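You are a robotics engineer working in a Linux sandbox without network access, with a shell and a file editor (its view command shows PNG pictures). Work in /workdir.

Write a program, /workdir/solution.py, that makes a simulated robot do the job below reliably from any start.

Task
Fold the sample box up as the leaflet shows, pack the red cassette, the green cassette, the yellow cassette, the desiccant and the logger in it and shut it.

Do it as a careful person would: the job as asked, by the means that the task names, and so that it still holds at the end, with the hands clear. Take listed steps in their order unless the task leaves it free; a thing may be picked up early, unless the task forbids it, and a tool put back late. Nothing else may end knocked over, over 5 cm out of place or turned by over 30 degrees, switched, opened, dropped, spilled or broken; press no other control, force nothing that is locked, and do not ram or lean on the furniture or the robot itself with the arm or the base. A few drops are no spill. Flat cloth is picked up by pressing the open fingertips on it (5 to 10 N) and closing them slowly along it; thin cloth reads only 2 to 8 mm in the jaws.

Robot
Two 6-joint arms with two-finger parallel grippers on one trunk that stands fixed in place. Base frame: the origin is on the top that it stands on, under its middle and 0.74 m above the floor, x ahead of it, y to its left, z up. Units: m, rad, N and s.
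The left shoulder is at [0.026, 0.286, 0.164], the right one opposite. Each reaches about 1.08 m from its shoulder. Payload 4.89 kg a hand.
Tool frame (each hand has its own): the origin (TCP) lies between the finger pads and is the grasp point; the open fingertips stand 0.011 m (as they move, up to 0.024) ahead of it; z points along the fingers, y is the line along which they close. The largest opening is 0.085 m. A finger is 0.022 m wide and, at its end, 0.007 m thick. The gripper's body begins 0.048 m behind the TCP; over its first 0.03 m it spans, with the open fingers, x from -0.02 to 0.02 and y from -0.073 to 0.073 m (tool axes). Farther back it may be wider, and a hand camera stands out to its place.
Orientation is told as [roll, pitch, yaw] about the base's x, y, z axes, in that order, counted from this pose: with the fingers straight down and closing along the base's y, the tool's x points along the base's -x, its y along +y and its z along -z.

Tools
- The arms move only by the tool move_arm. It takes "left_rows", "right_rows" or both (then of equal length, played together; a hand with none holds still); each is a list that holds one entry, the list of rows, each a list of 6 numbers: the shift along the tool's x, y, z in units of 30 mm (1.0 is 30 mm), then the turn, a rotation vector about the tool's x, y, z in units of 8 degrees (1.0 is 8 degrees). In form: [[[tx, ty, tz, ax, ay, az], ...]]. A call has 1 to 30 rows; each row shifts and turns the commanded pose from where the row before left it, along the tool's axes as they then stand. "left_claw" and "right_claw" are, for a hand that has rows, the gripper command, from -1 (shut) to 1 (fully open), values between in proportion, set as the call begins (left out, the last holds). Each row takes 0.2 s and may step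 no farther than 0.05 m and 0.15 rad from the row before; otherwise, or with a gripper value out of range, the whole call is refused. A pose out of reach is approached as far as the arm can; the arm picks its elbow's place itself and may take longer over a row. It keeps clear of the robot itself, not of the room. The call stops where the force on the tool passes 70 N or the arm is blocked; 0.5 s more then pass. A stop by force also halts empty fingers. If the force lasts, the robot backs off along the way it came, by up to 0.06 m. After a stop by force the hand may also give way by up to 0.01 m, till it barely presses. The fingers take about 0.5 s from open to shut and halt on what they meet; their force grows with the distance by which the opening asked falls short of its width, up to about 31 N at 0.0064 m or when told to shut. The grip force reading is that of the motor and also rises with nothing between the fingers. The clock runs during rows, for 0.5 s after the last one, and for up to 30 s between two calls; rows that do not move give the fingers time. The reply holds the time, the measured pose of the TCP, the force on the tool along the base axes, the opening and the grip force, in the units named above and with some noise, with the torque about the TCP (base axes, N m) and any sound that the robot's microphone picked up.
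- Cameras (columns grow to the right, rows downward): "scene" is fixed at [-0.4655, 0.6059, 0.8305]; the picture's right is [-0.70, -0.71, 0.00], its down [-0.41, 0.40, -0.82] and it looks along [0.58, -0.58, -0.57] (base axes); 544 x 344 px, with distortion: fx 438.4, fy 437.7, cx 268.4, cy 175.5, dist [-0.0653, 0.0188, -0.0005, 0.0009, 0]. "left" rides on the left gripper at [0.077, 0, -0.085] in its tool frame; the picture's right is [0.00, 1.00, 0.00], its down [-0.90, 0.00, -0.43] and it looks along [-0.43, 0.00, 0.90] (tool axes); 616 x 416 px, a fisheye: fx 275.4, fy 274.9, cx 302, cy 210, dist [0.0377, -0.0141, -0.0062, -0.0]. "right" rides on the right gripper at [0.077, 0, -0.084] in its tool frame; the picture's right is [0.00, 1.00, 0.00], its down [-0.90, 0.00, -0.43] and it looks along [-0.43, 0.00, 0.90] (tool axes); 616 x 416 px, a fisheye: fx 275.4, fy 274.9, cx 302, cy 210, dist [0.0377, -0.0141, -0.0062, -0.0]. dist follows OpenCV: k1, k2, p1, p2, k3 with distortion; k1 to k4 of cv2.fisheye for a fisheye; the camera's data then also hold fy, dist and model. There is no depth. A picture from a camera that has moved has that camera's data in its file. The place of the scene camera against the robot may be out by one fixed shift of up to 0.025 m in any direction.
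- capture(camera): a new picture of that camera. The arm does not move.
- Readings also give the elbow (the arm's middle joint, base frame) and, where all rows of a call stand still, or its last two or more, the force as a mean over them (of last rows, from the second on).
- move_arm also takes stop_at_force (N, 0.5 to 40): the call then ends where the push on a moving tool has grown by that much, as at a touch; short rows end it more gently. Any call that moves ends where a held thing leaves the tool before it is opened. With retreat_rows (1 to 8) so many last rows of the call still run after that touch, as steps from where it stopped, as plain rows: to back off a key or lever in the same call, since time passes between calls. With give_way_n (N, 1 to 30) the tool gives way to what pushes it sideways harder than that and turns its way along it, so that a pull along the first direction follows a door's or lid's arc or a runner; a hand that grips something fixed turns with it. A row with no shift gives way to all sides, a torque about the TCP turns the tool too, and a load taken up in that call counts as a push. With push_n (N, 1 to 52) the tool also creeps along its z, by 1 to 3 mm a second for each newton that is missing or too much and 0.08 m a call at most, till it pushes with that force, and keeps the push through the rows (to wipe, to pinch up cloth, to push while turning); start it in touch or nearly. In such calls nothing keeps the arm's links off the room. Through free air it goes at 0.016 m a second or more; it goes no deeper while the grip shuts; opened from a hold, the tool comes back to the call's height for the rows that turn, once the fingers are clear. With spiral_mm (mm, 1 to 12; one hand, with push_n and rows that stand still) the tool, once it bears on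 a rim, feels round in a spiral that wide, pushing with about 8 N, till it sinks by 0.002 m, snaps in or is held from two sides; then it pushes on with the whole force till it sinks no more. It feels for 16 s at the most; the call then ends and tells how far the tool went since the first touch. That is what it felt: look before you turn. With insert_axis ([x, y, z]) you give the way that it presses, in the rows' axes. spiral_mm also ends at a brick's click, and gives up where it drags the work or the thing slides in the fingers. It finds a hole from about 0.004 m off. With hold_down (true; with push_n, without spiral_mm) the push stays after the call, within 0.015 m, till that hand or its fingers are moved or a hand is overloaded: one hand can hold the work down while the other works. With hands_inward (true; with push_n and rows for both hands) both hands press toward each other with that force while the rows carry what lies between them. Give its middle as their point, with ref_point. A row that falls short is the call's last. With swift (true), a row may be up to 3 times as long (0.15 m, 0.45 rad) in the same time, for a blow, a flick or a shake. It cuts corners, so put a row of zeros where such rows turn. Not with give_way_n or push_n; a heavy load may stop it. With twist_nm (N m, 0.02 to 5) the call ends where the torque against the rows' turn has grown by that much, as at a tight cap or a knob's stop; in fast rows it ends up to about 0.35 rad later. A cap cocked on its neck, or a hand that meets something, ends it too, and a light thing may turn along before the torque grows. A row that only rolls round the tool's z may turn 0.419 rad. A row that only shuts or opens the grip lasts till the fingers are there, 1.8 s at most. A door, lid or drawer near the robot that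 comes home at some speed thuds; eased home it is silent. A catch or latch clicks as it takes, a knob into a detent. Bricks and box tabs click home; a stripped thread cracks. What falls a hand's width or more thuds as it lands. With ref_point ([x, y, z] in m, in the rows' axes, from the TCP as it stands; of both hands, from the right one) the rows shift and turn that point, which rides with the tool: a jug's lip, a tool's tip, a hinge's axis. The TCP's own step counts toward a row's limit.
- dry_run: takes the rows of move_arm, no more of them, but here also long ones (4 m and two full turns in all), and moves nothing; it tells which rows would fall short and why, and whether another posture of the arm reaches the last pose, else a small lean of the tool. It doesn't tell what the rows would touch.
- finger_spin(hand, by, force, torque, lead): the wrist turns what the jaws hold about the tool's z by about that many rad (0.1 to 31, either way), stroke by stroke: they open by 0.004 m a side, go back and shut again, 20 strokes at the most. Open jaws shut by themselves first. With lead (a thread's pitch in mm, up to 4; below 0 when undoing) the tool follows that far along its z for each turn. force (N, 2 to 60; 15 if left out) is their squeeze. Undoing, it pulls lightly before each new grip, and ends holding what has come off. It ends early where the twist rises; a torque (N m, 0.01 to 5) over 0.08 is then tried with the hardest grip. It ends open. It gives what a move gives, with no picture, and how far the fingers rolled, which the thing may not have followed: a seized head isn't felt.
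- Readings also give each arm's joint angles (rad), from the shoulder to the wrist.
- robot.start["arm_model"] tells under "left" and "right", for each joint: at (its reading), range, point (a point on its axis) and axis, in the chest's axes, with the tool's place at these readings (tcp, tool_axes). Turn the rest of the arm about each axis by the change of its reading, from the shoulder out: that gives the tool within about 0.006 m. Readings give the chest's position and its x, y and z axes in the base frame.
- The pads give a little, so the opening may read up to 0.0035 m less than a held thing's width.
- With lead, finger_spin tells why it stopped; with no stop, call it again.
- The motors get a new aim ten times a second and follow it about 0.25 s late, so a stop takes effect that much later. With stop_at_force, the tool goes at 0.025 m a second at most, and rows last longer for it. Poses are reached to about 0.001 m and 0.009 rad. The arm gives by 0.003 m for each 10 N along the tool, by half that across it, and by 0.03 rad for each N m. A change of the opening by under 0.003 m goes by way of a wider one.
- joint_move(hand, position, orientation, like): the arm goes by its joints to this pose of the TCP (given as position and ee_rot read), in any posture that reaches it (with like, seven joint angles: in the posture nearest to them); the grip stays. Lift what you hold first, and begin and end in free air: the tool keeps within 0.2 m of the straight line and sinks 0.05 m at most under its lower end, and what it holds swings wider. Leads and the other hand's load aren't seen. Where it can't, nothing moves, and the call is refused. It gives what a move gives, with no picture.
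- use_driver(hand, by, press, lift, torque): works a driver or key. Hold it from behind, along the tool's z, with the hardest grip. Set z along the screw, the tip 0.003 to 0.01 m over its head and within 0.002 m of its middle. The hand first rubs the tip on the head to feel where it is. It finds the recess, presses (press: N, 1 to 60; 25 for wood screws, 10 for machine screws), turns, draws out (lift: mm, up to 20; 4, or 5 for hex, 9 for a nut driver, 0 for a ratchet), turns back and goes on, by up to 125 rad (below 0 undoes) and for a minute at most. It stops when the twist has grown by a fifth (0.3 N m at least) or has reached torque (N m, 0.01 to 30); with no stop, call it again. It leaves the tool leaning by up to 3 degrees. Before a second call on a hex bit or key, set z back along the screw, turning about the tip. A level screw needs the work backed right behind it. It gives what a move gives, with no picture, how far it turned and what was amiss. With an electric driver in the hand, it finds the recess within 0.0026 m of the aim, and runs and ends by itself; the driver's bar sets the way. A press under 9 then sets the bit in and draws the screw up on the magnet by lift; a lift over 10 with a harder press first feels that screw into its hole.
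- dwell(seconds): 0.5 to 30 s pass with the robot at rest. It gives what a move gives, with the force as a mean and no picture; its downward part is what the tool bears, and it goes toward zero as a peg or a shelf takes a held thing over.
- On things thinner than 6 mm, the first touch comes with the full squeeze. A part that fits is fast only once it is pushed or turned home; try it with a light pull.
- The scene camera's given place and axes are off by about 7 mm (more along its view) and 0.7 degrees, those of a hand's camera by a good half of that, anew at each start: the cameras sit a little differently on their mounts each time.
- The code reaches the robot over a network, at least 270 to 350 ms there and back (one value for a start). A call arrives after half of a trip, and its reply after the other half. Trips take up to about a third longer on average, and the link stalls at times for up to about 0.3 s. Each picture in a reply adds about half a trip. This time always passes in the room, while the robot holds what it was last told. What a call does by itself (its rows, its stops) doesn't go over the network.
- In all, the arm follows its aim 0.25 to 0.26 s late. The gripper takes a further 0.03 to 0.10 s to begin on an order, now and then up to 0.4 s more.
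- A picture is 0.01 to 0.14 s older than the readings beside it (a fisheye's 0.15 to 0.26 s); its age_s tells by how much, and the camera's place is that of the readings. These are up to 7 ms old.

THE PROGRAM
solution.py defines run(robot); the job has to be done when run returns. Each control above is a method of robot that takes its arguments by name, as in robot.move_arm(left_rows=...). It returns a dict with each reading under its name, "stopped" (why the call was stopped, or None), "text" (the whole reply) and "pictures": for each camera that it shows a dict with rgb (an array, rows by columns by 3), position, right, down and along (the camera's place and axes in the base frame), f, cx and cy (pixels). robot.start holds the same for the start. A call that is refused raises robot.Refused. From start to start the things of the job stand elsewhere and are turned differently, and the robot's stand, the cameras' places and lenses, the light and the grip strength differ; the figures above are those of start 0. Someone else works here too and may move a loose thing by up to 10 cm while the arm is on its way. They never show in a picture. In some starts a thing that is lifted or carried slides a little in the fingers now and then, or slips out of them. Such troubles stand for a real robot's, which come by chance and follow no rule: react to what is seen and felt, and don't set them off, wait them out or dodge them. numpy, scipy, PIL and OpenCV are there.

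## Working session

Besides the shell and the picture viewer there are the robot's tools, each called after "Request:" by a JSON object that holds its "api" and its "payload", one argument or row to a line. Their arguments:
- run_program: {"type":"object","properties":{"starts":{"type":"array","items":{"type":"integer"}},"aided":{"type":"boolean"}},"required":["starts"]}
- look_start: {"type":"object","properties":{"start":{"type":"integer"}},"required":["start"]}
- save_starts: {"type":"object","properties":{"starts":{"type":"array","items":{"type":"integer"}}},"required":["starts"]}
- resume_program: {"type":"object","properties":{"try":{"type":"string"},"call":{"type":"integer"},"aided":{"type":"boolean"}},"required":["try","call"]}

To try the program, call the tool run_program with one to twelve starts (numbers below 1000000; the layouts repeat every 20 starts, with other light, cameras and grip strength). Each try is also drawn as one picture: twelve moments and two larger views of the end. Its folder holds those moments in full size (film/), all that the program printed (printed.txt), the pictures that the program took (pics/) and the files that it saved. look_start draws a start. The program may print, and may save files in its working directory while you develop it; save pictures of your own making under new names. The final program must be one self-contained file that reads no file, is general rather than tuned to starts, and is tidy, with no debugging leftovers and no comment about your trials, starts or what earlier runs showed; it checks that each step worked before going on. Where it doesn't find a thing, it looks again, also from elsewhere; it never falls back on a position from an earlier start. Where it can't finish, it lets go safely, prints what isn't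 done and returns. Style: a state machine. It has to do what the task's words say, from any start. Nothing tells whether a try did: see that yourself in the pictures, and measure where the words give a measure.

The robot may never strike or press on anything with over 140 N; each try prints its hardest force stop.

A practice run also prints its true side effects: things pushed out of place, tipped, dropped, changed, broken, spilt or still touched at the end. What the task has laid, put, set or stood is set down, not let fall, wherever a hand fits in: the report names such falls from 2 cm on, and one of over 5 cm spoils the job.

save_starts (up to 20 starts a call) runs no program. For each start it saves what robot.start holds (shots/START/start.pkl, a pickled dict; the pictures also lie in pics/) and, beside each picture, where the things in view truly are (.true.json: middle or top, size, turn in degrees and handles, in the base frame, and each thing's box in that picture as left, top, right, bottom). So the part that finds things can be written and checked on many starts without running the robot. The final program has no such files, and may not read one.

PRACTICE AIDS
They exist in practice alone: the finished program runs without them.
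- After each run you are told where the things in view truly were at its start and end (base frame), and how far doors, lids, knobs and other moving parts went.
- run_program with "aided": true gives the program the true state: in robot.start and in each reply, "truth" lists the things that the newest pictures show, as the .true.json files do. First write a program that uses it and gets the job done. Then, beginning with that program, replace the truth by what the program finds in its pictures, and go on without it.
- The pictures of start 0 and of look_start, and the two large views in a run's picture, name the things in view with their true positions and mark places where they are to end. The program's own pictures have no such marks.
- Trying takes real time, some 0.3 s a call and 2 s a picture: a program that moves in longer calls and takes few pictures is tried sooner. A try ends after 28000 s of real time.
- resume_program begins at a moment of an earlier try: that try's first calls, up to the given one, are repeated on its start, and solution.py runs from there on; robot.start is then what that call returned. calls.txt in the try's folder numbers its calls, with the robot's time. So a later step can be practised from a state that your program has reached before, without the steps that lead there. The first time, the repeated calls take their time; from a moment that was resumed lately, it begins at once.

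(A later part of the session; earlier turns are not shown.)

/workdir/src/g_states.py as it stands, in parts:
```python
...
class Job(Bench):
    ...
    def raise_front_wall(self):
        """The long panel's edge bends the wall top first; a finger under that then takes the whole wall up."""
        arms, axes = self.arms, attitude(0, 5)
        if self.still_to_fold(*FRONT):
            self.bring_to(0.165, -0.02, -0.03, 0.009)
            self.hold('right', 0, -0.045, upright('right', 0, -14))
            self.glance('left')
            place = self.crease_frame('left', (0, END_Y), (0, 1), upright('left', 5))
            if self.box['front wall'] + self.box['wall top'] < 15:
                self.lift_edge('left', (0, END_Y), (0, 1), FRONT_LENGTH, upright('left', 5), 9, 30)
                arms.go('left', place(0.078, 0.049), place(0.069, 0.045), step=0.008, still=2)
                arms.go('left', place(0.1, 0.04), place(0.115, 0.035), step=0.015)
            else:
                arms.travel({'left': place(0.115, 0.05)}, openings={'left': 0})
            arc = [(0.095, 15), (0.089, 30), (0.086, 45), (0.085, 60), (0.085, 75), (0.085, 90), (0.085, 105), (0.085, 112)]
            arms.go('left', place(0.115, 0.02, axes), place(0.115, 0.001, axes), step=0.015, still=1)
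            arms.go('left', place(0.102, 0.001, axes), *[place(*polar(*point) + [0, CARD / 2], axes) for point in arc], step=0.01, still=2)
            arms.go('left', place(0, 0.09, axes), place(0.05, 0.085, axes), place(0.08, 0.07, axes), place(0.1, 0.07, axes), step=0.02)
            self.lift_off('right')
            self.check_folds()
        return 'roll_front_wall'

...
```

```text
truly, at the start (base frame, m): sample box middle [0.2, -0.25, 0.002], turned 177.0 degrees; red cassette middle [0.479, 0.24, 0.016], turned 9.0 degrees; sample box inside top [0.2, -0.252, 0.003], turned 177.0 degrees; green cassette middle [0.296, 0.186, 0.016], turned 145.0 degrees; yellow cassette middle [0.265, -0.022, 0.016], turned 72.0 degrees; desiccant middle [0.304, 0.11, 0.015], turned 74.0 degrees; logger middle [0.556, 0.135, 0.01], turned -51.0 degrees; leaflet middle [0.454, -0.285, 0.133], turned -90.0 degrees; weighing dish middle [0.579, 0.275, 0.012], turned -95.0 degrees; spare beaker middle [0.518, -0.005, 0.048], turned -93.0 degrees; salt pot middle [0.459, 0.115, 0.03], turned -79.0 degrees; sample box left front ear middle [0.313, -0.144, 0.002], turned to -0.0 degrees (shut 90.0, open 0.0); sample box left side middle [0.307, -0.256, 0.002], turned to 0.0 degrees (shut 90.0, open 0.0); sample box left back ear middle [0.301, -0.367, 0.002], turned to 0.0 degrees (shut 90.0, open 0.0); sample box front wall middle [0.206, -0.139, 0.002], turned to -0.0 degrees (shut 90.0, open 0.0); sample box wall top middle [0.208, -0.11, 0.002], turned to -0.0 degrees (shut 90.0, open 0.0)
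truly, at the end (base frame, m): sample box wall top middle [0.177, 0.192, 0.052], turned to 84.9 degrees (shut 90.0, open 0.0); sample box lid flap middle [0.177, 0.184, 0.031], turned to 87.1 degrees (shut 90.0, open 0.0); sample box lid middle [0.176, 0.102, 0.051], turned to 92.6 degrees (shut 90.0, open 0.0); sample box left lid wing middle [0.253, 0.104, 0.032], turned to 91.9 degrees (shut 90.0, open 0.0); sample box inner wall middle [0.177, 0.189, 0.027], turned to 94.2 degrees (shut 90.0, open 0.0); sample box front wall middle [0.177, 0.196, 0.027], turned to 89.4 degrees (shut 90.0, open 0.0); sample box left side middle [0.258, 0.108, 0.027], turned to 89.7 degrees (shut 90.0, open 0.0); sample box back wall middle [0.176, 0.021, 0.027], turned to 87.5 degrees (shut 90.0, open 0.0); sample box right side middle [0.094, 0.109, 0.027], turned to 89.3 degrees (shut 90.0, open 0.0); leaflet middle [0.454, -0.285, 0.133], turned -90.0 degrees; salt pot middle [0.459, 0.115, 0.03], turned -79.0 degrees; spare beaker middle [0.518, -0.005, 0.048], turned -93.0 degrees; weighing dish middle [0.579, 0.275, 0.012], turned -95.0 degrees
truly, parts that move: sample box left front ear turns from 90 (shut) to 0 (open) degrees: -0 at the start, -0 to 167.9 on the way, 89.6 at the end; sample box left side turns from 90 (shut) to 0 (open) degrees: 0 at the start, 0 to 131 on the way, 89.7 at the end; sample box left back ear turns from 90 (shut) to 0 (open) degrees: 0 at the start, 0 to 166.9 on the way, 89.4 at the end; sample box front wall turns from 90 (shut) to 0 (open) degrees: -0 at the start, -0.1 to 91.3 on the way, 89.4 at the end; sample box wall top turns from 90 (shut) to 0 (open) degrees: -0 at the start, -0 to 98.2 on the way, 84.9 at the end; sample box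 inner wall turns from 90 (shut) to 0 (open) degrees: 0 at the start, 0 to 110.1 on the way, 94.2 at the end; sample box right front ear turns from 90 (shut) to 0 (open) degrees: -0 at the start, -0.2 to 160.5 on the way, 89.6 at the end; sample box right side turns from 90 (shut) to 0 (open) degrees: 0 at the start, 0 to 126.9 on the way, 89.3 at the end
clear_the_way: stopped in row 1 (left hand): the held thing left the tool; the commanded pose is now the measured one
square_the_blank: a pose is out of reach
fold_front_ears: something is in the way of the fingers
The box is folded, packed and shut.

start 34: the program ran to its end; ended at 1173 s after 507 calls; force stops 0; side effects: none; picture: runs/071_start34/film.png
truly, at the start (base frame, m): sample box middle [0.154, -0.231, 0.002], turned 167.0 degrees; red cassette middle [0.355, 0.098, 0.016], turned 43.0 degrees; sample box inside top [0.154, -0.233, 0.003], turned 167.0 degrees; green cassette middle [0.491, -0.096, 0.016], turned -139.0 degrees; yellow cassette middle [0.412, 0.221, 0.016], turned 124.0 degrees; desiccant middle [0.361, -0.088, 0.015], turned -46.0 degrees; logger middle [0.247, 0.071, 0.01], turned -126.0 degrees; leaflet middle [0.458, -0.4, 0.133], turned -90.0 degrees; spare beaker middle [0.518, -0.005, 0.048], turned -93.0 degrees; salt pot middle [0.459, 0.115, 0.03], turned -79.0 degrees; weighing dish middle [0.579, 0.275, 0.012], turned -95.0 degrees; sample box left back ear middle [0.233, -0.364, 0.002], turned to 0.0 degrees (shut 90.0, open 0.0); sample box left side middle [0.258, -0.255, 0.002], turned to 0.0 degrees (shut 90.0, open 0.0)
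truly, at the end (base frame, m): sample box middle [0.174, 0.105, 0.002], turned 180.0 degrees; sample box wall top middle [0.174, 0.189, 0.052], turned to 89.4 degrees (shut 90.0, open 0.0); sample box lid middle [0.174, 0.098, 0.051], turned to 92.8 degrees (shut 90.0, open 0.0); sample box lid flap middle [0.174, 0.18, 0.03], turned to 86.8 degrees (shut 90.0, open 0.0); sample box left lid wing middle [0.25, 0.101, 0.032], turned to 93.2 degrees (shut 90.0, open 0.0); sample box front wall middle [0.174, 0.192, 0.027], turned to 89.4 degrees (shut 90.0, open 0.0); sample box inner wall middle [0.174, 0.185, 0.027], turned to 89.8 degrees (shut 90.0, open 0.0); sample box left side middle [0.256, 0.105, 0.027], turned to 89.3 degrees (shut 90.0, open 0.0); sample box back wall middle [0.174, 0.017, 0.027], turned to 87.5 degrees (shut 90.0, open 0.0); sample box right side middle [0.093, 0.105, 0.027], turned to 89.3 degrees (shut 90.0, open 0.0); salt pot middle [0.459, 0.115, 0.03], turned -79.0 degrees; spare beaker middle [0.518, -0.005, 0.048], turned -93.0 degrees; leaflet middle [0.458, -0.4, 0.133], turned -90.0 degrees; weighing dish middle [0.579, 0.275, 0.012], turned -95.0 degrees
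truly, parts that move: sample box left back ear turns from 90 (shut) to 0 (open) degrees: 0 at the start, 0 to 164 on the way, 89.5 at the end; sample box left side turns from 90 (shut) to 0 (open) degrees: 0 at the start, 0 to 131 on the way, 89.3 at the end; sample box left front ear turns from 90 (shut) to 0 (open) degrees: -0 at the start, -0 to 160.6 on the way, 89.6 at the end; sample box wall top turns from 90 (shut) to 0 (open) degrees: -0 at the start, -0 to 98.5 on the way, 89.4 at the end; sample box front wall turns from 90 (shut) to 0 (open) degrees: -0 at the start, -0.1 to 90.5 on the way, 89.4 at the end; sample box inner wall turns from 90 (shut) to 0 (open) degrees: 0 at the start, 0 to 108.2 on the way, 89.8 at the end; sample box right side turns from 90 (shut) to 0 (open) degrees: 0 at the start, 0 to 128.4 on the way, 89.3 at the end; sample box back wall turns from 90 (shut) to 0 (open) degrees: -0 at the start, -0.1 to 90.5 on the way, 87.5 at the end
The box is folded, packed and shut.

start 35: the program ran to its end; ended at 1286 s after 563 calls; force stops 0; side effects: none; picture: runs/071_start35/film.png
truly, at the start (base frame, m): sample box middle [0.165, -0.211, 0.002], turned 145.0 degrees; red cassette middle [0.573, 0.12, 0.016], turned 3.0 degrees; sample box inside top [0.164, -0.212, 0.003], turned 145.0 degrees; green cassette middle [0.35, 0.283, 0.016], turned -133.0 degrees; yellow cassette middle [0.349, 0.184, 0.016], turned -158.0 degrees; desiccant middle [0.243, 0.109, 0.015], turned -149.0 degrees; logger middle [0.16, 0.085, 0.01], turned 161.0 degrees; spare beaker middle [0.518, -0.005, 0.048], turned -93.0 degrees; leaflet middle [0.508, -0.349, 0.133], turned -89.0 degrees; weighing dish middle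 [0.579, 0.275, 0.012], turned -95.0 degrees; salt pot middle [0.459, 0.115, 0.03], turned -79.0 degrees; sample box left front ear middle [0.316, -0.179, 0.002], turned to -0.0 degrees (shut 90.0, open 0.0); sample box inner wall middle [0.261, -0.073, 0.002], turned to -0.0 degrees (shut 90.0, open 0.0); sample box wall top middle [0.245, -0.096, 0.002], turned to -0.0 degrees (shut 90.0, open 0.0); sample box front wall middle [0.228, -0.119, 0.002], turned to -0.0 degrees (shut 90.0, open 0.0); sample box left side middle [0.252, -0.272, 0.002], turned to -0.0 degrees (shut 90.0, open 0.0)
truly, at the end (base frame, m): sample box middle [0.174, 0.106, 0.002], turned -180.0 degrees; sample box wall top middle [0.173, 0.19, 0.051], turned to 91.7 degrees (shut 90.0, open 0.0); sample box lid middle [0.174, 0.099, 0.051], turned to 92.7 degrees (shut 90.0, open 0.0); sample box lid flap middle [0.173, 0.181, 0.03], turned to 86.9 degrees (shut 90.0, open 0.0); sample box left lid wing middle [0.251, 0.103, 0.032], turned to 90.4 degrees (shut 90.0, open 0.0); sample box front wall middle [0.173, 0.193, 0.027], turned to 89.4 degrees (shut 90.0, open 0.0); sample box inner wall middle [0.173, 0.186, 0.027], turned to 87.5 degrees (shut 90.0, open 0.0); sample box left side middle [0.256, 0.107, 0.027], turned to 89.5 degrees (shut 90.0, open 0.0); sample box back wall middle [0.174, 0.018, 0.027], turned to 87.5 degrees (shut 90.0, open 0.0); sample box right side middle [0.092, 0.105, 0.027], turned to 90.2 degrees (shut 90.0, open 0.0); salt pot middle [0.459, 0.115, 0.03], turned -79.0 degrees; spare beaker middle [0.518, -0.005, 0.048], turned -93.0 degrees; leaflet middle [0.508, -0.349, 0.133], turned -89.0 degrees; weighing dish middle [0.579, 0.275, 0.012],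 turned -95.0 degrees
truly, parts that move: sample box left front ear turns from 90 (shut) to 0 (open) degrees: -0 at the start, -0 to 162.7 on the way, 89.6 at the end; sample box inner wall turns from 90 (shut) to 0 (open) degrees: -0 at the start, -1.1 to 109.3 on the way, 87.5 at the end; sample box wall top turns from 90 (shut) to 0 (open) degrees: -0 at the start, -0.9 to 98.2 on the way, 91.7 at the end; sample box front wall turns from 90 (shut) to 0 (open) degrees: -0 at the start, -0 to 90.5 on the way, 89.4 at the end; sample box left side turns from 90 (shut) to 0 (open) degrees: -0 at the start, -0 to 128.3 on the way, 89.5 at the end; sample box right front ear turns from 90 (shut) to 0 (open) degrees: -0 at the start, -0 to 161.3 on the way, 89.6 at the end; sample box right side turns from 90 (shut) to 0 (open) degrees: 0 at the start, 0 to 129.2 on the way, 90.2 at the end; sample box back wall turns from 90 (shut) to 0 (open) degrees: -0 at the start, -0.6 to 90.5 on the way, 87.5 at the end
pack: stopped in row 24 (left hand): the held thing left the tool; the commanded pose is now the measured one
The box is folded, packed and shut.

start 37: the program ran to its end; ended at 1222 s after 527 calls; force stops 0; side effects: none; picture: runs/071_start37/film.png
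truly, at the start (base frame, m): sample box middle [0.202, -0.196, 0.002], turned -168.0 degrees; red cassette middle [0.285, 0.248, 0.016], turned 138.0 degrees; sample box inside top [0.203, -0.197, 0.003], turned -168.0 degrees; green cassette middle [0.381, 0.025, 0.016], turned 82.0 degrees; yellow cassette middle [0.1, 0.103, 0.016], turned 149.0 degrees; desiccant middle [0.611, -0.01, 0.015], turned 17.0 degrees; logger middle [0.587, 0.164, 0.01], turned 20.0 degrees; leaflet middle [0.472, -0.314, 0.133], turned -84.0 degrees; salt pot middle [0.459, 0.165, 0.03], turned -79.0 degrees; weighing dish middle [0.579, 0.325, 0.012], turned -95.0 degrees; sample box left side middle [0.307, -0.173, 0.002], turned to 0.0 degrees (shut 90.0, open 0.0); sample box left back ear middle [0.33, -0.281, 0.002], turned to 0.0 degrees (shut 90.0, open 0.0); spare beaker middle [0.518, 0.045, 0.048], turned -93.0 degrees; sample box left front ear middle [0.282, -0.063, 0.002], turned to -0.0 degrees (shut 90.0, open 0.0); sample box left lid wing middle [0.344, -0.391, 0.002], turned to 0.0 degrees (shut 90.0, open 0.0); sample box back wall middle [0.227, -0.305, 0.002], turned to -0.0 degrees (shut 90.0, open 0.0)
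truly, at the end (base frame, m): sample box middle [0.176, 0.107, 0.002], turned -179.0 degrees; sample box wall top middle [0.175, 0.19, 0.052], turned to 90.5 degrees (shut 90.0, open 0.0); sample box lid flap middle [0.175, 0.182, 0.031], turned to 87.2 degrees (shut 90.0, open 0.0); sample box lid middle [0.176, 0.099, 0.052], turned to 92.4 degrees (shut 90.0, open 0.0); sample box left lid wing middle [0.252, 0.103, 0.032], turned to 93.3 degrees (shut 90.0, open 0.0); sample box front wall middle [0.175, 0.193, 0.027], turned to 89.4 degrees (shut 90.0, open 0.0); sample box inner wall middle [0.175, 0.186, 0.027], turned to 88.7 degrees (shut 90.0, open 0.0); sample box left side middle [0.257, 0.107, 0.027], turned to 89.9 degrees (shut 90.0, open 0.0); sample box back wall middle [0.177, 0.019, 0.027], turned to 87.5 degrees (shut 90.0, open 0.0); sample box right lid wing middle [0.1, 0.102, 0.032], turned to 93.2 degrees (shut 90.0, open 0.0); salt pot middle [0.459, 0.165, 0.03], turned -79.0 degrees; sample box right side middle [0.094, 0.106, 0.027], turned to 89.3 degrees (shut 90.0, open 0.0); leaflet middle [0.472, -0.314, 0.133], turned -84.0 degrees; spare beaker middle [0.518, 0.045, 0.048], turned -93.0 degrees; weighing dish middle [0.579, 0.325, 0.012], turned -95.0 degrees
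truly, parts that move: sample box left side turns from 90 (shut) to 0 (open) degrees: 0 at the start, 0 to 129.8 on the way, 89.9 at the end; sample box left back ear turns from 90 (shut) to 0 (open) degrees: 0 at the start, 0 to 161.7 on the way, 89.4 at the end; sample box left front ear turns from 90 (shut) to 0 (open) degrees: -0 at the start, -0 to 162.7 on the way, 89.6 at the end; sample box left lid wing turns from 90 (shut) to 0 (open) degrees: 0 at the start, 0 to 159.4 on the way, 93.3 at the end; sample box back wall turns from 90 (shut) to 0 (open) degrees: -0 at the start, -0.5 to 90.5 on the way, 87.5 at the end; sample box front wall turns from 90 (shut) to 0 (open) degrees: -0 at the start, -0 to 90.5 on the way, 89.4 at the end; sample box wall top turns from 90 (shut) to 0 (open) degrees: -0 at the start, -0 to 98.2 on the way, 90.5 at the end; sample box inner wall turns from 90 (shut) to 0 (open) degrees: 0 at the start, 0 to 107.9 on the way, 88.7 at the end
The box is folded, packed and shut.

start 38: the program ran to its end; ended at 1208 s after 505 calls; force stops 0; side effects: none; picture: runs/071_start38/film.png
truly, at the start (base frame, m): sample box middle [0.177, -0.224, 0.002], turned 156.0 degrees; red cassette middle [0.383, 0.092, 0.016], turned -117.0 degrees; sample box inside top [0.176, -0.226, 0.003], turned 156.0 degrees; green cassette middle [0.599, 0.077, 0.016], turned 144.0 degrees; yellow cassette middle [0.246, 0.077, 0.016], turned 26.0 degrees; desiccant middle [0.365, 0.222, 0.015], turned 15.0 degrees; logger middle [0.46, 0.248, 0.01], turned -109.0 degrees; leaflet middle [0.466, -0.286, 0.133], turned -85.0 degrees; weighing dish middle [0.579, 0.275, 0.012], turned -95.0 degrees; salt pot middle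 [0.459, 0.115, 0.03], turned -79.0 degrees; spare beaker middle [0.518, -0.005, 0.048], turned -93.0 degrees; sample box left front ear middle [0.32, -0.164, 0.002], turned to -0.0 degrees (shut 90.0, open 0.0); sample box left side middle [0.275, -0.267, 0.002], turned to 0.0 degrees (shut 90.0, open 0.0); sample box inner wall middle [0.245, -0.07, 0.002], turned to 0.0 degrees (shut 90.0, open 0.0); sample box wall top middle [0.234, -0.096, 0.002], turned to -0.0 degrees (shut 90.0, open 0.0); sample box front wall middle [0.222, -0.122, 0.002], turned to -0.0 degrees (shut 90.0, open 0.0)
truly, at the end (base frame, m): sample box middle [0.174, 0.11, 0.002], turned -180.0 degrees; sample box wall top middle [0.174, 0.193, 0.052], turned to 87.8 degrees (shut 90.0, open 0.0); sample box lid middle [0.174, 0.103, 0.051], turned to 92.8 degrees (shut 90.0, open 0.0); sample box left lid wing middle [0.251, 0.106, 0.032], turned to 90.4 degrees (shut 90.0, open 0.0); sample box lid flap middle [0.174, 0.185, 0.03], turned to 86.9 degrees (shut 90.0, open 0.0); sample box inner wall middle [0.174, 0.189, 0.027], turned to 91.4 degrees (shut 90.0, open 0.0); sample box front wall middle [0.174, 0.196, 0.027], turned to 89.4 degrees (shut 90.0, open 0.0); sample box left side middle [0.256, 0.11, 0.027], turned to 89.3 degrees (shut 90.0, open 0.0); sample box back wall middle [0.175, 0.022, 0.027], turned to 87.5 degrees (shut 90.0, open 0.0); sample box right lid wing middle [0.098, 0.105, 0.032], turned to 90.9 degrees (shut 90.0, open 0.0); sample box right side middle [0.093, 0.109, 0.027], turned to 89.7 degrees (shut 90.0, open 0.0); leaflet middle [0.466, -0.286, 0.133], turned -85.0 degrees; salt pot middle [0.459, 0.115, 0.03], turned -79.0 degrees; spare beaker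 middle [0.518, -0.005, 0.048], turned -93.0 degrees; weighing dish middle [0.579, 0.275, 0.012], turned -95.0 degrees
truly, parts that move: sample box left front ear turns from 90 (shut) to 0 (open) degrees: -0 at the start, -0 to 161.9 on the way, 89.6 at the end; sample box left side turns from 90 (shut) to 0 (open) degrees: 0 at the start, 0 to 129.8 on the way, 89.3 at the end; sample box inner wall turns from 90 (shut) to 0 (open) degrees: 0 at the start, 0 to 108.8 on the way, 91.4 at the end; sample box wall top turns from 90 (shut) to 0 (open) degrees: -0 at the start, -0 to 98.3 on the way, 87.8 at the end; sample box front wall turns from 90 (shut) to 0 (open) degrees: -0 at the start, -0 to 90.5 on the way, 89.4 at the end; sample box right front ear turns from 90 (shut) to 0 (open) degrees: -0 at the start, -0 to 166.1 on the way, 89.6 at the end; sample box right side turns from 90 (shut) to 0 (open) degrees: 0 at the start, 0 to 128.6 on the way, 89.7 at the end; sample box back wall turns from 90 (shut) to 0 (open) degrees: -0 at the start, -0.3 to 90.5 on the way, 87.5 at the end
The box is folded, packed and shut.

start 47: the program ran to its end; ended at 1290 s after 532 calls; force stops 0; side effects: none; picture: runs/071_start47/film.png
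truly, at the start (base frame, m): sample box middle [0.178, -0.228, 0.002], turned 173.0 degrees; red cassette middle [0.364, 0.276, 0.016], turned -160.0 degrees; sample box inside top [0.177, -0.23, 0.003], turned 173.0 degrees; green cassette middle [0.198, 0.09, 0.016], turned -166.0 degrees; yellow cassette middle [0.156, 0.221, 0.016], turned -150.0 degrees; desiccant middle [0.427, -0.124, 0.015], turned -119.0 degrees; logger middle [0.539, 0.094, 0.01], turned -51.0 degrees; spare beaker middle [0.518, -0.005, 0.048], turned -93.0 degrees; sample box left front ear middle [0.296, -0.129, 0.002], turned to -0.0 degrees (shut 90.0, open 0.0); leaflet middle [0.458, -0.387, 0.133], turned -99.0 degrees; salt pot middle [0.459, 0.115, 0.03], turned -79.0 degrees; weighing dish middle [0.579, 0.275, 0.012], turned -95.0 degrees; sample box left side middle [0.284, -0.241, 0.002], turned to 0.0 degrees (shut 90.0, open 0.0); sample box front wall middle [0.19, -0.117, 0.002], turned to -0.0 degrees (shut 90.0, open 0.0); sample box wall top middle [0.194, -0.089, 0.002], turned to -0.0 degrees (shut 90.0, open 0.0); sample box inner wall middle [0.197, -0.061, 0.002], turned to 0.0 degrees (shut 90.0, open 0.0)
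truly, at the end (base frame, m): sample box middle [0.175, 0.104, 0.002], turned 180.0 degrees; sample box wall top middle [0.175, 0.188, 0.052], turned to 87.5 degrees (shut 90.0, open 0.0); sample box lid middle [0.175, 0.097, 0.051], turned to 92.6 degrees (shut 90.0, open 0.0); sample box lid flap middle [0.175, 0.18, 0.031], turned to 87.0 degrees (shut 90.0, open 0.0); sample box left lid wing middle [0.252, 0.1, 0.032], turned to 89.5 degrees (shut 90.0, open 0.0); sample box inner wall middle [0.175, 0.184, 0.027], turned to 91.7 degrees (shut 90.0, open 0.0); sample box front wall middle [0.175, 0.191, 0.027], turned to 89.4 degrees (shut 90.0, open 0.0); sample box left side middle [0.257, 0.104, 0.027], turned to 89.3 degrees (shut 90.0, open 0.0); sample box back wall middle [0.175, 0.017, 0.027], turned to 87.5 degrees (shut 90.0, open 0.0); sample box right lid wing middle [0.098, 0.1, 0.032], turned to 90.0 degrees (shut 90.0, open 0.0); sample box right side middle [0.094, 0.104, 0.027], turned to 90.3 degrees (shut 90.0, open 0.0); salt pot middle [0.459, 0.115, 0.03], turned -79.0 degrees; spare beaker middle [0.518, -0.005, 0.048], turned -93.0 degrees; leaflet middle [0.458, -0.387, 0.133], turned -99.0 degrees; weighing dish middle [0.579, 0.275, 0.012], turned -95.0 degrees
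truly, parts that move: sample box left front ear turns from 90 (shut) to 0 (open) degrees: -0 at the start, -0 to 163.4 on the way, 89.6 at the end; sample box left side turns from 90 (shut) to 0 (open) degrees: 0 at the start, 0 to 130.1 on the way, 89.3 at the end; sample box front wall turns from 90 (shut) to 0 (open) degrees: -0 at the start, -0 to 90.5 on the way, 89.4 at the end; sample box wall top turns from 90 (shut) to 0 (open) degrees: -0 at the start, -0.8 to 98.6 on the way, 87.5 at the end; sample box inner wall turns from 90 (shut) to 0 (open) degrees: 0 at the start, -0.9 to 109.8 on the way, 91.7 at the end; sample box right front ear turns from 90 (shut) to 0 (open) degrees: -0 at the start, -0 to 163.9 on the way, 89.6 at the end; sample box left back ear turns from 90 (shut) to 0 (open) degrees: 0 at the start, 0 to 162.1 on the way, 89.4 at the end; sample box right side turns from 90 (shut) to 0 (open) degrees: 0 at the start, 0 to 128.9 on the way, 90.3 at the end
The box is folded, packed and shut.

start 48: the program ran to its end; ended at 1177 s after 505 calls; force stops 0; side effects: none; picture: runs/071_start48/film.png
truly, at the start (base frame, m): sample box middle [0.102, -0.197, 0.002], turned 147.0 degrees; red cassette middle [0.184, 0.078, 0.016], turned 101.0 degrees; sample box inside top [0.101, -0.199, 0.003], turned 147.0 degrees; green cassette middle [0.499, -0.081, 0.016], turned 1.0 degrees; yellow cassette middle [0.249, 0.035, 0.016], turned -70.0 degrees; desiccant middle [0.344, 0.053, 0.015], turned -1.0 degrees; logger middle [0.217, 0.262, 0.01], turned -44.0 degrees; leaflet middle [0.427, -0.352, 0.133], turned -81.0 degrees; weighing dish middle [0.529, 0.275, 0.012], turned -95.0 degrees; salt pot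 middle [0.409, 0.115, 0.03], turned -79.0 degrees; spare beaker middle [0.468, -0.005, 0.048], turned -93.0 degrees; sample box left front ear middle [0.252, -0.16, 0.002], turned to -0.0 degrees (shut 90.0, open 0.0); sample box left side middle [0.192, -0.255, 0.002], turned to -0.0 degrees (shut 90.0, open 0.0)
truly, at the end (base frame, m): sample box middle [0.174, 0.107, 0.002], turned -180.0 degrees; sample box wall top middle [0.174, 0.191, 0.051], turned to 92.2 degrees (shut 90.0, open 0.0); sample box lid flap middle [0.174, 0.182, 0.03], turned to 86.9 degrees (shut 90.0, open 0.0); sample box lid middle [0.174, 0.1, 0.051], turned to 92.7 degrees (shut 90.0, open 0.0); sample box left lid wing middle [0.25, 0.103, 0.032], turned to 91.3 degrees (shut 90.0, open 0.0); sample box front wall middle [0.174, 0.194, 0.027], turned to 89.4 degrees (shut 90.0, open 0.0); sample box inner wall middle [0.174, 0.187, 0.027], turned to 87.0 degrees (shut 90.0, open 0.0); sample box left side middle [0.255, 0.107, 0.027], turned to 89.6 degrees (shut 90.0, open 0.0); sample box back wall middle [0.174, 0.019, 0.027], turned to 87.5 degrees (shut 90.0, open 0.0); salt pot middle [0.409, 0.115, 0.03], turned -79.0 degrees; spare beaker middle [0.468, -0.005, 0.048], turned -93.0 degrees; sample box right side middle [0.092, 0.107, 0.027], turned to 90.4 degrees (shut 90.0, open 0.0); leaflet middle [0.427, -0.352, 0.133], turned -81.0 degrees; weighing dish middle [0.529, 0.275, 0.012], turned -95.0 degrees
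truly, parts that move: sample box left front ear turns from 90 (shut) to 0 (open) degrees: -0 at the start, -0 to 163.4 on the way, 89.6 at the end; sample box left side turns from 90 (shut) to 0 (open) degrees: -0 at the start, -0 to 129 on the way, 89.6 at the end; sample box inner wall turns from 90 (shut) to 0 (open) degrees: -0 at the start, -0.9 to 109.6 on the way, 87 at the end; sample box wall top turns from 90 (shut) to 0 (open) degrees: -0 at the start, -1.3 to 98.9 on the way, 92.2 at the end; sample box front wall turns from 90 (shut) to 0 (open) degrees: -0 at the start, -0 to 90.5 on the way, 89.4 at the end; sample box right side turns from 90 (shut) to 0 (open) degrees: 0 at the start, 0 to 128.9 on the way, 90.4 at the end; sample box back wall turns from 90 (shut) to 0 (open) degrees: -0 at the start, -0.2 to 90.5 on the way, 87.5 at the end; sample box left back ear turns from 90 (shut) to 0 (open) degrees: 0 at the start, 0 to 163.4 on the way, 89.4 at the end
The box is folded, packed and shut.

start 42: the program ran to its end; ended at 1215 s after 516 calls; force stops 0; side effects: none; picture: runs/071_start42/film.png
truly, at the start (base frame, m): sample box middle [0.162, -0.084, 0.002], turned -180.0 degrees; red cassette middle [0.579, 0.252, 0.016], turned 159.0 degrees; sample box inside top [0.162, -0.086, 0.003], turned -180.0 degrees; green cassette middle [0.603, 0.17, 0.016], turned -23.0 degrees; yellow cassette middle [0.258, 0.168, 0.016], turned -113.0 degrees; desiccant middle [0.336, -0.142, 0.015], turned -75.0 degrees; logger middle [0.449, 0.303, 0.01], turned 104.0 degrees; leaflet middle [0.513, -0.252, 0.133], turned -87.0 degrees; spare beaker middle [0.518, 0.095, 0.048], turned -93.0 degrees; sample box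 left side middle [0.269, -0.083, 0.002], turned to 0.0 degrees (shut 90.0, open 0.0); sample box left back ear middle [0.27, -0.195, 0.002], turned to 0.0 degrees (shut 90.0, open 0.0); weighing dish middle [0.579, 0.375, 0.012], turned -95.0 degrees; sample box left front ear middle [0.268, 0.029, 0.002], turned to -0.0 degrees (shut 90.0, open 0.0); salt pot middle [0.459, 0.215, 0.03], turned -79.0 degrees; sample box left lid wing middle [0.26, -0.305, 0.002], turned to 0.0 degrees (shut 90.0, open 0.0); sample box back wall middle [0.163, -0.196, 0.002], turned to -0.0 degrees (shut 90.0, open 0.0)
truly, at the end (base frame, m): sample box middle [0.174, 0.107, 0.002], turned -180.0 degrees; sample box wall top middle [0.174, 0.19, 0.052], turned to 89.4 degrees (shut 90.0, open 0.0); sample box lid middle [0.174, 0.1, 0.051], turned to 92.8 degrees (shut 90.0, open 0.0); sample box lid flap middle [0.174, 0.182, 0.03], turned to 86.9 degrees (shut 90.0, open 0.0); sample box left lid wing middle [0.25, 0.103, 0.032], turned to 91.6 degrees (shut 90.0, open 0.0); sample box front wall middle [0.174, 0.194, 0.027], turned to 89.4 degrees (shut 90.0, open 0.0); sample box inner wall middle [0.174, 0.187, 0.027], turned to 89.8 degrees (shut 90.0, open 0.0); sample box left side middle [0.256, 0.107, 0.027], turned to 89.3 degrees (shut 90.0, open 0.0); sample box back wall middle [0.174, 0.019, 0.027], turned to 87.5 degrees (shut 90.0, open 0.0); sample box right lid wing middle [0.098, 0.103, 0.032], turned to 93.1 degrees (shut 90.0, open 0.0); salt pot middle [0.459, 0.215, 0.03], turned -79.0 degrees; sample box right side middle [0.092, 0.107, 0.027], turned to 90.0 degrees (shut 90.0, open 0.0); leaflet middle [0.513, -0.252, 0.133], turned -87.0 degrees;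 spare beaker middle [0.518, 0.095, 0.048], turned -93.0 degrees
truly, parts that move: sample box left side turns from 90 (shut) to 0 (open) degrees: 0 at the start, 0 to 129.5 on the way, 89.3 at the end; sample box left back ear turns from 90 (shut) to 0 (open) degrees: 0 at the start, 0 to 162.3 on the way, 89.5 at the end; sample box left front ear turns from 90 (shut) to 0 (open) degrees: -0 at the start, -0 to 160.1 on the way, 89.6 at the end; sample box left lid wing turns from 90 (shut) to 0 (open) degrees: 0 at the start, 0 to 157.1 on the way, 91.6 at the end; sample box back wall turns from 90 (shut) to 0 (open) degrees: -0 at the start, -0.5 to 90.5 on the way, 87.5 at the end; sample box inner wall turns from 90 (shut) to 0 (open) degrees: 0 at the start, 0 to 108.8 on the way, 89.8 at the end; sample box wall top turns from 90 (shut) to 0 (open) degrees: -0 at the start, -0 to 98.7 on the way, 89.4 at the end; sample box right side turns from 90 (shut) to 0 (open) degrees: 0 at the start, 0 to 130.5 on the way, 90 at the end
The box is folded, packed and shut.

start 52: the program ran to its end; ended at 1085 s after 464 calls; force stops 0; side effects: none; picture: runs/071_start52/film.png
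truly, at the start (base frame, m): sample box middle [0.093, -0.239, 0.002], turned 166.0 degrees; red cassette middle [0.38, 0.258, 0.016], turned 163.0 degrees; sample box inside top [0.093, -0.241, 0.003], turned 166.0 degrees; green cassette middle [0.509, 0.063, 0.016], turned 14.0 degrees; yellow cassette middle [0.325, -0.023, 0.016], turned -95.0 degrees; desiccant middle [0.545, -0.055, 0.015], turned -33.0 degrees; logger middle [0.345, 0.158, 0.01], turned -144.0 degrees; leaflet middle [0.382, -0.36, 0.133], turned -94.0 degrees; spare beaker middle [0.468, -0.055, 0.048], turned -93.0 degrees; weighing dish middle [0.529, 0.225, 0.012], turned -95.0 degrees; salt pot middle [0.409, 0.065, 0.03], turned -79.0 degrees; sample box left front ear middle [0.223, -0.155, 0.002], turned to -0.0 degrees (shut 90.0, open 0.0); sample box left side middle [0.197, -0.264, 0.002], turned to 0.0 degrees (shut 90.0, open 0.0); sample box left back ear middle [0.17, -0.372, 0.002], turned to 0.0 degrees (shut 90.0, open 0.0)
truly, at the end (base frame, m): sample box middle [0.176, 0.105, 0.002], turned -180.0 degrees; sample box wall top middle [0.175, 0.188, 0.051], turned to 92.1 degrees (shut 90.0, open 0.0); sample box lid middle [0.176, 0.098, 0.051], turned to 93.0 degrees (shut 90.0, open 0.0); sample box lid flap middle [0.175, 0.18, 0.03], turned to 86.7 degrees (shut 90.0, open 0.0); sample box left lid wing middle [0.252, 0.101, 0.031], turned to 92.4 degrees (shut 90.0, open 0.0); sample box front wall middle [0.175, 0.192, 0.027], turned to 89.4 degrees (shut 90.0, open 0.0); sample box inner wall middle [0.175, 0.184, 0.027], turned to 87.1 degrees (shut 90.0, open 0.0); sample box left side middle [0.258, 0.105, 0.027], turned to 89.5 degrees (shut 90.0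, open 0.0); sample box back wall middle [0.176, 0.017, 0.027], turned to 87.5 degrees (shut 90.0, open 0.0); spare beaker middle [0.468, -0.055, 0.048], turned -93.0 degrees; salt pot middle [0.409, 0.065, 0.03], turned -79.0 degrees; sample box right side middle [0.094, 0.104, 0.027], turned to 89.5 degrees (shut 90.0, open 0.0); leaflet middle [0.384, -0.36, 0.133], turned -93.0 degrees; weighing dish middle [0.529, 0.225, 0.012], turned -95.0 degrees
truly, parts that move: sample box left front ear turns from 90 (shut) to 0 (open) degrees: -0 at the start, -0 to 161 on the way, 89.6 at the end; sample box left side turns from 90 (shut) to 0 (open) degrees: 0 at the start, 0 to 130.4 on the way, 89.5 at the end; sample box left back ear turns from 90 (shut) to 0 (open) degrees: 0 at the start, 0 to 161.3 on the way, 89.4 at the end; sample box wall top turns from 90 (shut) to 0 (open) degrees: -0 at the start, -0 to 98.8 on the way, 92.1 at the end; sample box inner wall turns from 90 (shut) to 0 (open) degrees: 0 at the start, 0 to 108.7 on the way, 87.1 at the end; sample box front wall turns from 90 (shut) to 0 (open) degrees: -0 at the start, -0 to 90.5 on the way, 89.4 at the end; sample box right side turns from 90 (shut) to 0 (open) degrees: 0 at the start, 0 to 127.3 on the way, 89.5 at the end; sample box right front ear turns from 90 (shut) to 0 (open) degrees: -0 at the start, -0 to 165.4 on the way, 89.6 at the end
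The box is folded, packed and shut.
```

```bash
cd /workdir; grep -E "^==|TROUBLE" runs/071_start21/log.txt | cut -c1-130 | sed -n '7,22p'; awk '/^== /{st=$2} st~/roll|press/' runs/071_start21/moves.txt | grep -E "roll_front_wall [lr]|pinch_roll|press_tabs l" | sed -E 's/^(#[0-9]+) [a-z_]*\./\1 /; s/roll_front_wall/roll/; s/ (L|R)(B|F)E=(8[7-9]|9[0-2])//g; s/stopped in row.*tool//' | cut -c1-140 | head -56
```

```text
== fold_front_ears #186 t=426 LBE=88 LS=68
== raise_front_wall #204 t=476 LBE=88 LFE=86 LS=70
== roll_front_wall #224 t=529 FW=44 IW=5 LBE=88 LFE=86 LS=70 WT=23
== press_tabs #248 t=581 FW=90 IW=109 LBE=90 LFE=90 LS=92 RBE=90 RFE=90 WT=70
!! TROUBLE press_tabs #265 the tabs have not clicked home
== press_tabs #272 t=627 FW=51 IW=62 LBE=88 LFE=86 LS=77 WT=46
== roll_front_wall #272 t=627 FW=51 IW=62 LBE=88 LFE=86 LS=77 WT=46
== press_tabs #309 t=706 FW=88 IW=87 LBE=91 LFE=90 LS=92 RBE=90 RFE=90 WT=69
!! TROUBLE press_tabs #326 the tabs have not clicked home
== press_tabs #333 t=752 FW=51 IW=59 LBE=88 LFE=87 LS=79 RFE=86 WT=50
== roll_front_wall #333 t=752 FW=51 IW=59 LBE=88 LFE=87 LS=79 RFE=86 WT=50
== press_tabs #359 t=807 FW=90 IW=106 LBE=88 LFE=90 LS=92 RBE=87 RFE=90 WT=70
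!! TROUBLE press_tabs #376 the tabs have not clicked home
== press_tabs #383 t=853 FW=51 IW=59 LBE=84 LFE=87 LS=78 RFE=87 WT=50
== roll_front_wall #383 t=853 FW=51 IW=59 LBE=84 LFE=87 LS=78 RFE=87 WT=50
== press_tabs #409 t=906 FW=88 IW=84 LBE=82 LFE=90 RBE=82 RFE=90 RS=92 WT=68
#227 roll r 5.5 -79.8 35.7 F 2 1 15 o87.2  | B(169,-21,0) IW=5 LS=92 RS=91
#231 roll l -1.4 76.7 58.5 F 1 1 4 o50.5  | B(169,-21,1) FW=90 IW=14 LS=92 WT=68
#232 roll l -2.8 69.3 46.7 F 0 -1 5 o51.5  | B(169,-21,0) FW=90 IW=26 LS=92 WT=73
#233 roll l -2.7 67.6 38.5 F -1 0 4 o46.0  | B(169,-21,0) FW=90 IW=35 RS=91 WT=78
#234 roll l -2.9 69.5 28.5 F 1 -1 2 o41.6  | B(169,-21,0) FW=90 IW=30 RS=91 WT=96
#235 roll l -2.7 71.3 21.0 F 0 -1 4 o33.9  | B(169,-21,0) FW=90 IW=41 RS=91 WT=98
#236 roll l -1.2 76.7 14.0 F 1 -3 2 o26.3  | B(169,-22,1) FW=90 IW=58 RS=91 WT=98
#237 roll l -2.5 77.0 13.9 F 0 -2 8 o22.8  | B(169,-21,0) FW=89 IW=64 RS=91 WT=96
#238 pinch_roll l -0.3 72.4 14.6 F 0 4 1 o32.7  | B(168,-22,1) FW=89 IW=51 RS=91 WT=96
#239 pinch_roll l -0.2 72.2 7.2 F -1 4 3 o32.7  | B(168,-22,1) FW=90 IW=54 RS=91 WT=96
#240 pinch_roll l -0.7 83.6 6.6 F 0 1 7 o9.5  | B(168,-28,1) FW=90 IW=110 LBE=100 LS=92 RBE=100 WT=70
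#241 pinch_roll l -2.0 83.9 6.4 F 0 -5 1 o9.5  | B(169,-26,0) FW=90 IW=110 LBE=98 LS=92 RBE=97 WT=70
#242 pinch_roll l -2.0 83.9 6.4 F 0 0 0 o13.1  | B(169,-26,0) FW=90 IW=109 LBE=98 LS=92 RBE=97 WT=70
#243 pinch_roll l -2.4 84.5 16.0 F 1 -4 -2 o13.9  | B(168,-23,0,t2) BW=2 FW=90 IW=109 LBE=96 LS=92 RBE=95 WT=70
#244 pinch_roll l -1.5 82.4 15.3 F 1 -5 1 o9.8  | B(168,-20,1,t2) BW=2 FW=90 IW=110 LBE=93 LS=92 WT=70
#245 pinch_roll l -1.5 82.9 9.5 F -2 5 11 o9.2  | B(168,-20,1) FW=90 IW=110 LS=92 WT=70
#246 pinch_roll l -1.4 83.0 9.5 F 0 0 0 o13.9  | B(168,-20,1) FW=90 IW=109 LS=92 WT=70
#247 pinch_roll l -1.5 83.0 11.4 F 0 0 0 o40.5  | B(168,-20,1) FW=90 IW=109 LS=92 WT=70
#248 pinch_roll l -0.2 81.5 87.5 F -1 0 0 o40.5  | B(168,-20,1) FW=90 IW=109 LS=92 WT=70
#251 press_tabs l 0.8 74.1 53.3 F -2 2 20 o0.1  | B(168,-20,1) FW=53 IW=72 LS=92 WT=50
#252 press_tabs l -0.0 75.4 86.1 F 0 0 -1 o0.1  | B(168,-20,1) FW=52 IW=65 LS=92 WT=50
#255 press_tabs l 30.7 73.3 52.8 F -8 1 31 o0.1  | B(168,-20,1) FW=54 IW=77 LS=92 WT=45
#256 press_tabs l 30.6 73.1 80.3 F 0 1 0 o0.1  | B(168,-20,1) FW=52 IW=65 LS=92 WT=48
#259 press_tabs l -29.9 70.8 53.2 F -5 3 28 o0.1  | B(168,-20,1) FW=52 IW=79 RFE=93 RS=92 WT=43
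#260 press_tabs l -30.7 71.1 83.5 F 0 0 1 o0.1  | B(168,-20,1) FW=52 IW=65 LS=92 WT=45
#263 press_tabs l -1.0 73.3 52.6 F -8 3 37 o0.1  | B(169,-20,1) FW=54 IW=80 LS=92 RFE=93 WT=42
#264 press_tabs l 0.6 76.3 81.7 F 0 0 0 o0.1  | B(169,-20,1) FW=52 IW=65 LS=92 WT=46
#286 roll r 2.4 -83.5 38.4 F 0 0 17 o87.9  | B(174,-63,0) IW=62 LS=92 RS=92
#290 roll l -1.6 47.6 55.4 F -1 3 0 o85.1  | B(174,-63,0,t1) BW=1 FW=90 IW=62 RS=92 WT=47
#291 roll l 0.1 58.2 53.5 F -1 1 -1 o73.6  | B(173,-67,0,t1) BW=1 FW=82 IW=62 LBE=95 LS=92 RBE=95 WT=47
#292 roll l 0.8 64.2 51.5 F 0 1 -1 o61.6  | B(173,-68,0) FW=83 IW=62 LBE=96 LS=92 RBE=96 WT=47
#293 roll l 1.5 68.5 48.4 F 0 2 0 o50.2  | B(173,-68,1) FW=84 IW=62 LBE=96 LS=92 RBE=96 WT=47
#294 roll l 0.3 72.0 36.2 F 0 1 0 o45.3  | B(173,-68,1) FW=82 IW=66 LBE=96 RBE=96 RS=92 WT=58
#295 roll l 0.8 73.8 28.8 F 1 -1 0 o40.5  | B(173,-68,1) FW=84 IW=76 LBE=96 LS=92 RBE=96 WT=59
#296 roll l 0.2 77.6 20.9 F 0 -2 2 o35.0  | B(173,-68,1) FW=87 IW=96 LBE=96 LS=92 RBE=96 WT=53
#297 roll l -1.9 80.9 14.7 F -2 -2 1 o26.2  | B(173,-68,0) FW=89 IW=106 LBE=96 LS=92 RBE=96 WT=56
#298 roll l -1.1 84.1 11.7 F 0 -2 -1 o17.8  | B(173,-68,0) FW=90 IW=111 LBE=96 LS=92 RBE=96 WT=63
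#299 pinch_roll l -0.7 76.3 14.9 F 0 0 0 o32.1  | B(173,-68,0) FW=88 IW=90 LBE=96 LS=92 RBE=96 WT=65
#300 pinch_roll l -2.4 74.9 7.0 F 0 -1 0 o32.4  | B(173,-68,0) FW=88 IW=88 LBE=96 RBE=96 RS=92 WT=66
#301 pinch_roll l -0.5 83.4 5.7 F -1 -6 1 o9.0  | B(172,-71,1) FW=90 IW=111 LBE=102 LS=92 RBE=100 WT=69
#302 pinch_roll l -2.3 83.2 6.7 F 1 -6 -1 o9.0  | B(172,-67,0,t1) FW=90 IW=111 LBE=96 LS=92 RBE=95 WT=69
#303 pinch_roll l -2.0 81.4 6.5 F 0 -3 1 o13.7  | B(172,-66,0) FW=90 IW=104 LBE=94 LS=92 RBE=93 WT=70
#304 pinch_roll l -0.9 81.4 16.9 F 1 -3 -2 o14.2  | B(172,-64,0,t4) BW=4 FW=90 IW=104 LBE=94 LS=92 WT=70
#305 pinch_roll l -1.4 82.3 16.6 F 1 -1 0 o11.1  | B(172,-64,0,t4) BW=4 FW=90 IW=109 LBE=94 LS=92 WT=70
#306 pinch_roll l -1.0 83.1 6.0 F 0 0 1 o9.6  | B(172,-64,0) FW=90 IW=110 LS=92 WT=70
#307 pinch_roll l -1.0 83.1 6.0 F 0 0 0 o13.8  | B(172,-64,0) FW=90 IW=109 LS=92 WT=70
#308 pinch_roll l -1.0 82.9 8.0 F 0 -1 0 o40.2  | B(172,-64,0) FW=88 IW=92 LS=92 WT=68
#309 pinch_roll l 0.9 81.4 88.4 F 0 0 0 o40.2  | B(172,-64,0) FW=88 IW=87 LS=92 WT=69
#312 press_tabs l -1.0 76.0 51.7 F 1 -2 8 o0.2  | B(172,-64,0) FW=86 IW=72 LS=92 WT=71
#313 press_tabs l -2.6 78.3 89.4 F 0 0 -1 o0.2  | B(172,-64,0) FW=85 IW=68 LS=92 WT=69
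#316 press_tabs l 29.7 75.3 49.5 F -4 -6 20 o0.2  | B(172,-64,0) FW=84 IW=68 LS=92 WT=68
#317 press_tabs l 28.1 76.0 81.5 F -1 0 0 o0.2  | B(172,-63,0) FW=84 IW=68 LS=92 WT=67
#320 press_tabs l -30.1 73.0 48.8 F 0 -2 12 o0.2  | B(172,-63,0) FW=84 IW=68 RS=92 WT=65
#321 press_tabs l -30.8 74.5 83.7 F 1 0 -1 o0.2  | B(172,-63,0) FW=84 IW=68 LS=92 WT=65
#324 press_tabs l -0.2 75.7 49.8 F -3 -5 26 o0.2  | B(172,-63,0) FW=84 IW=70 LS=92 WT=64
#325 press_tabs l -1.0 79.3 77.6 F -1 1 0 o0.2  | B(172,-63,0) FW=84 IW=69 LS=92 WT=64
```

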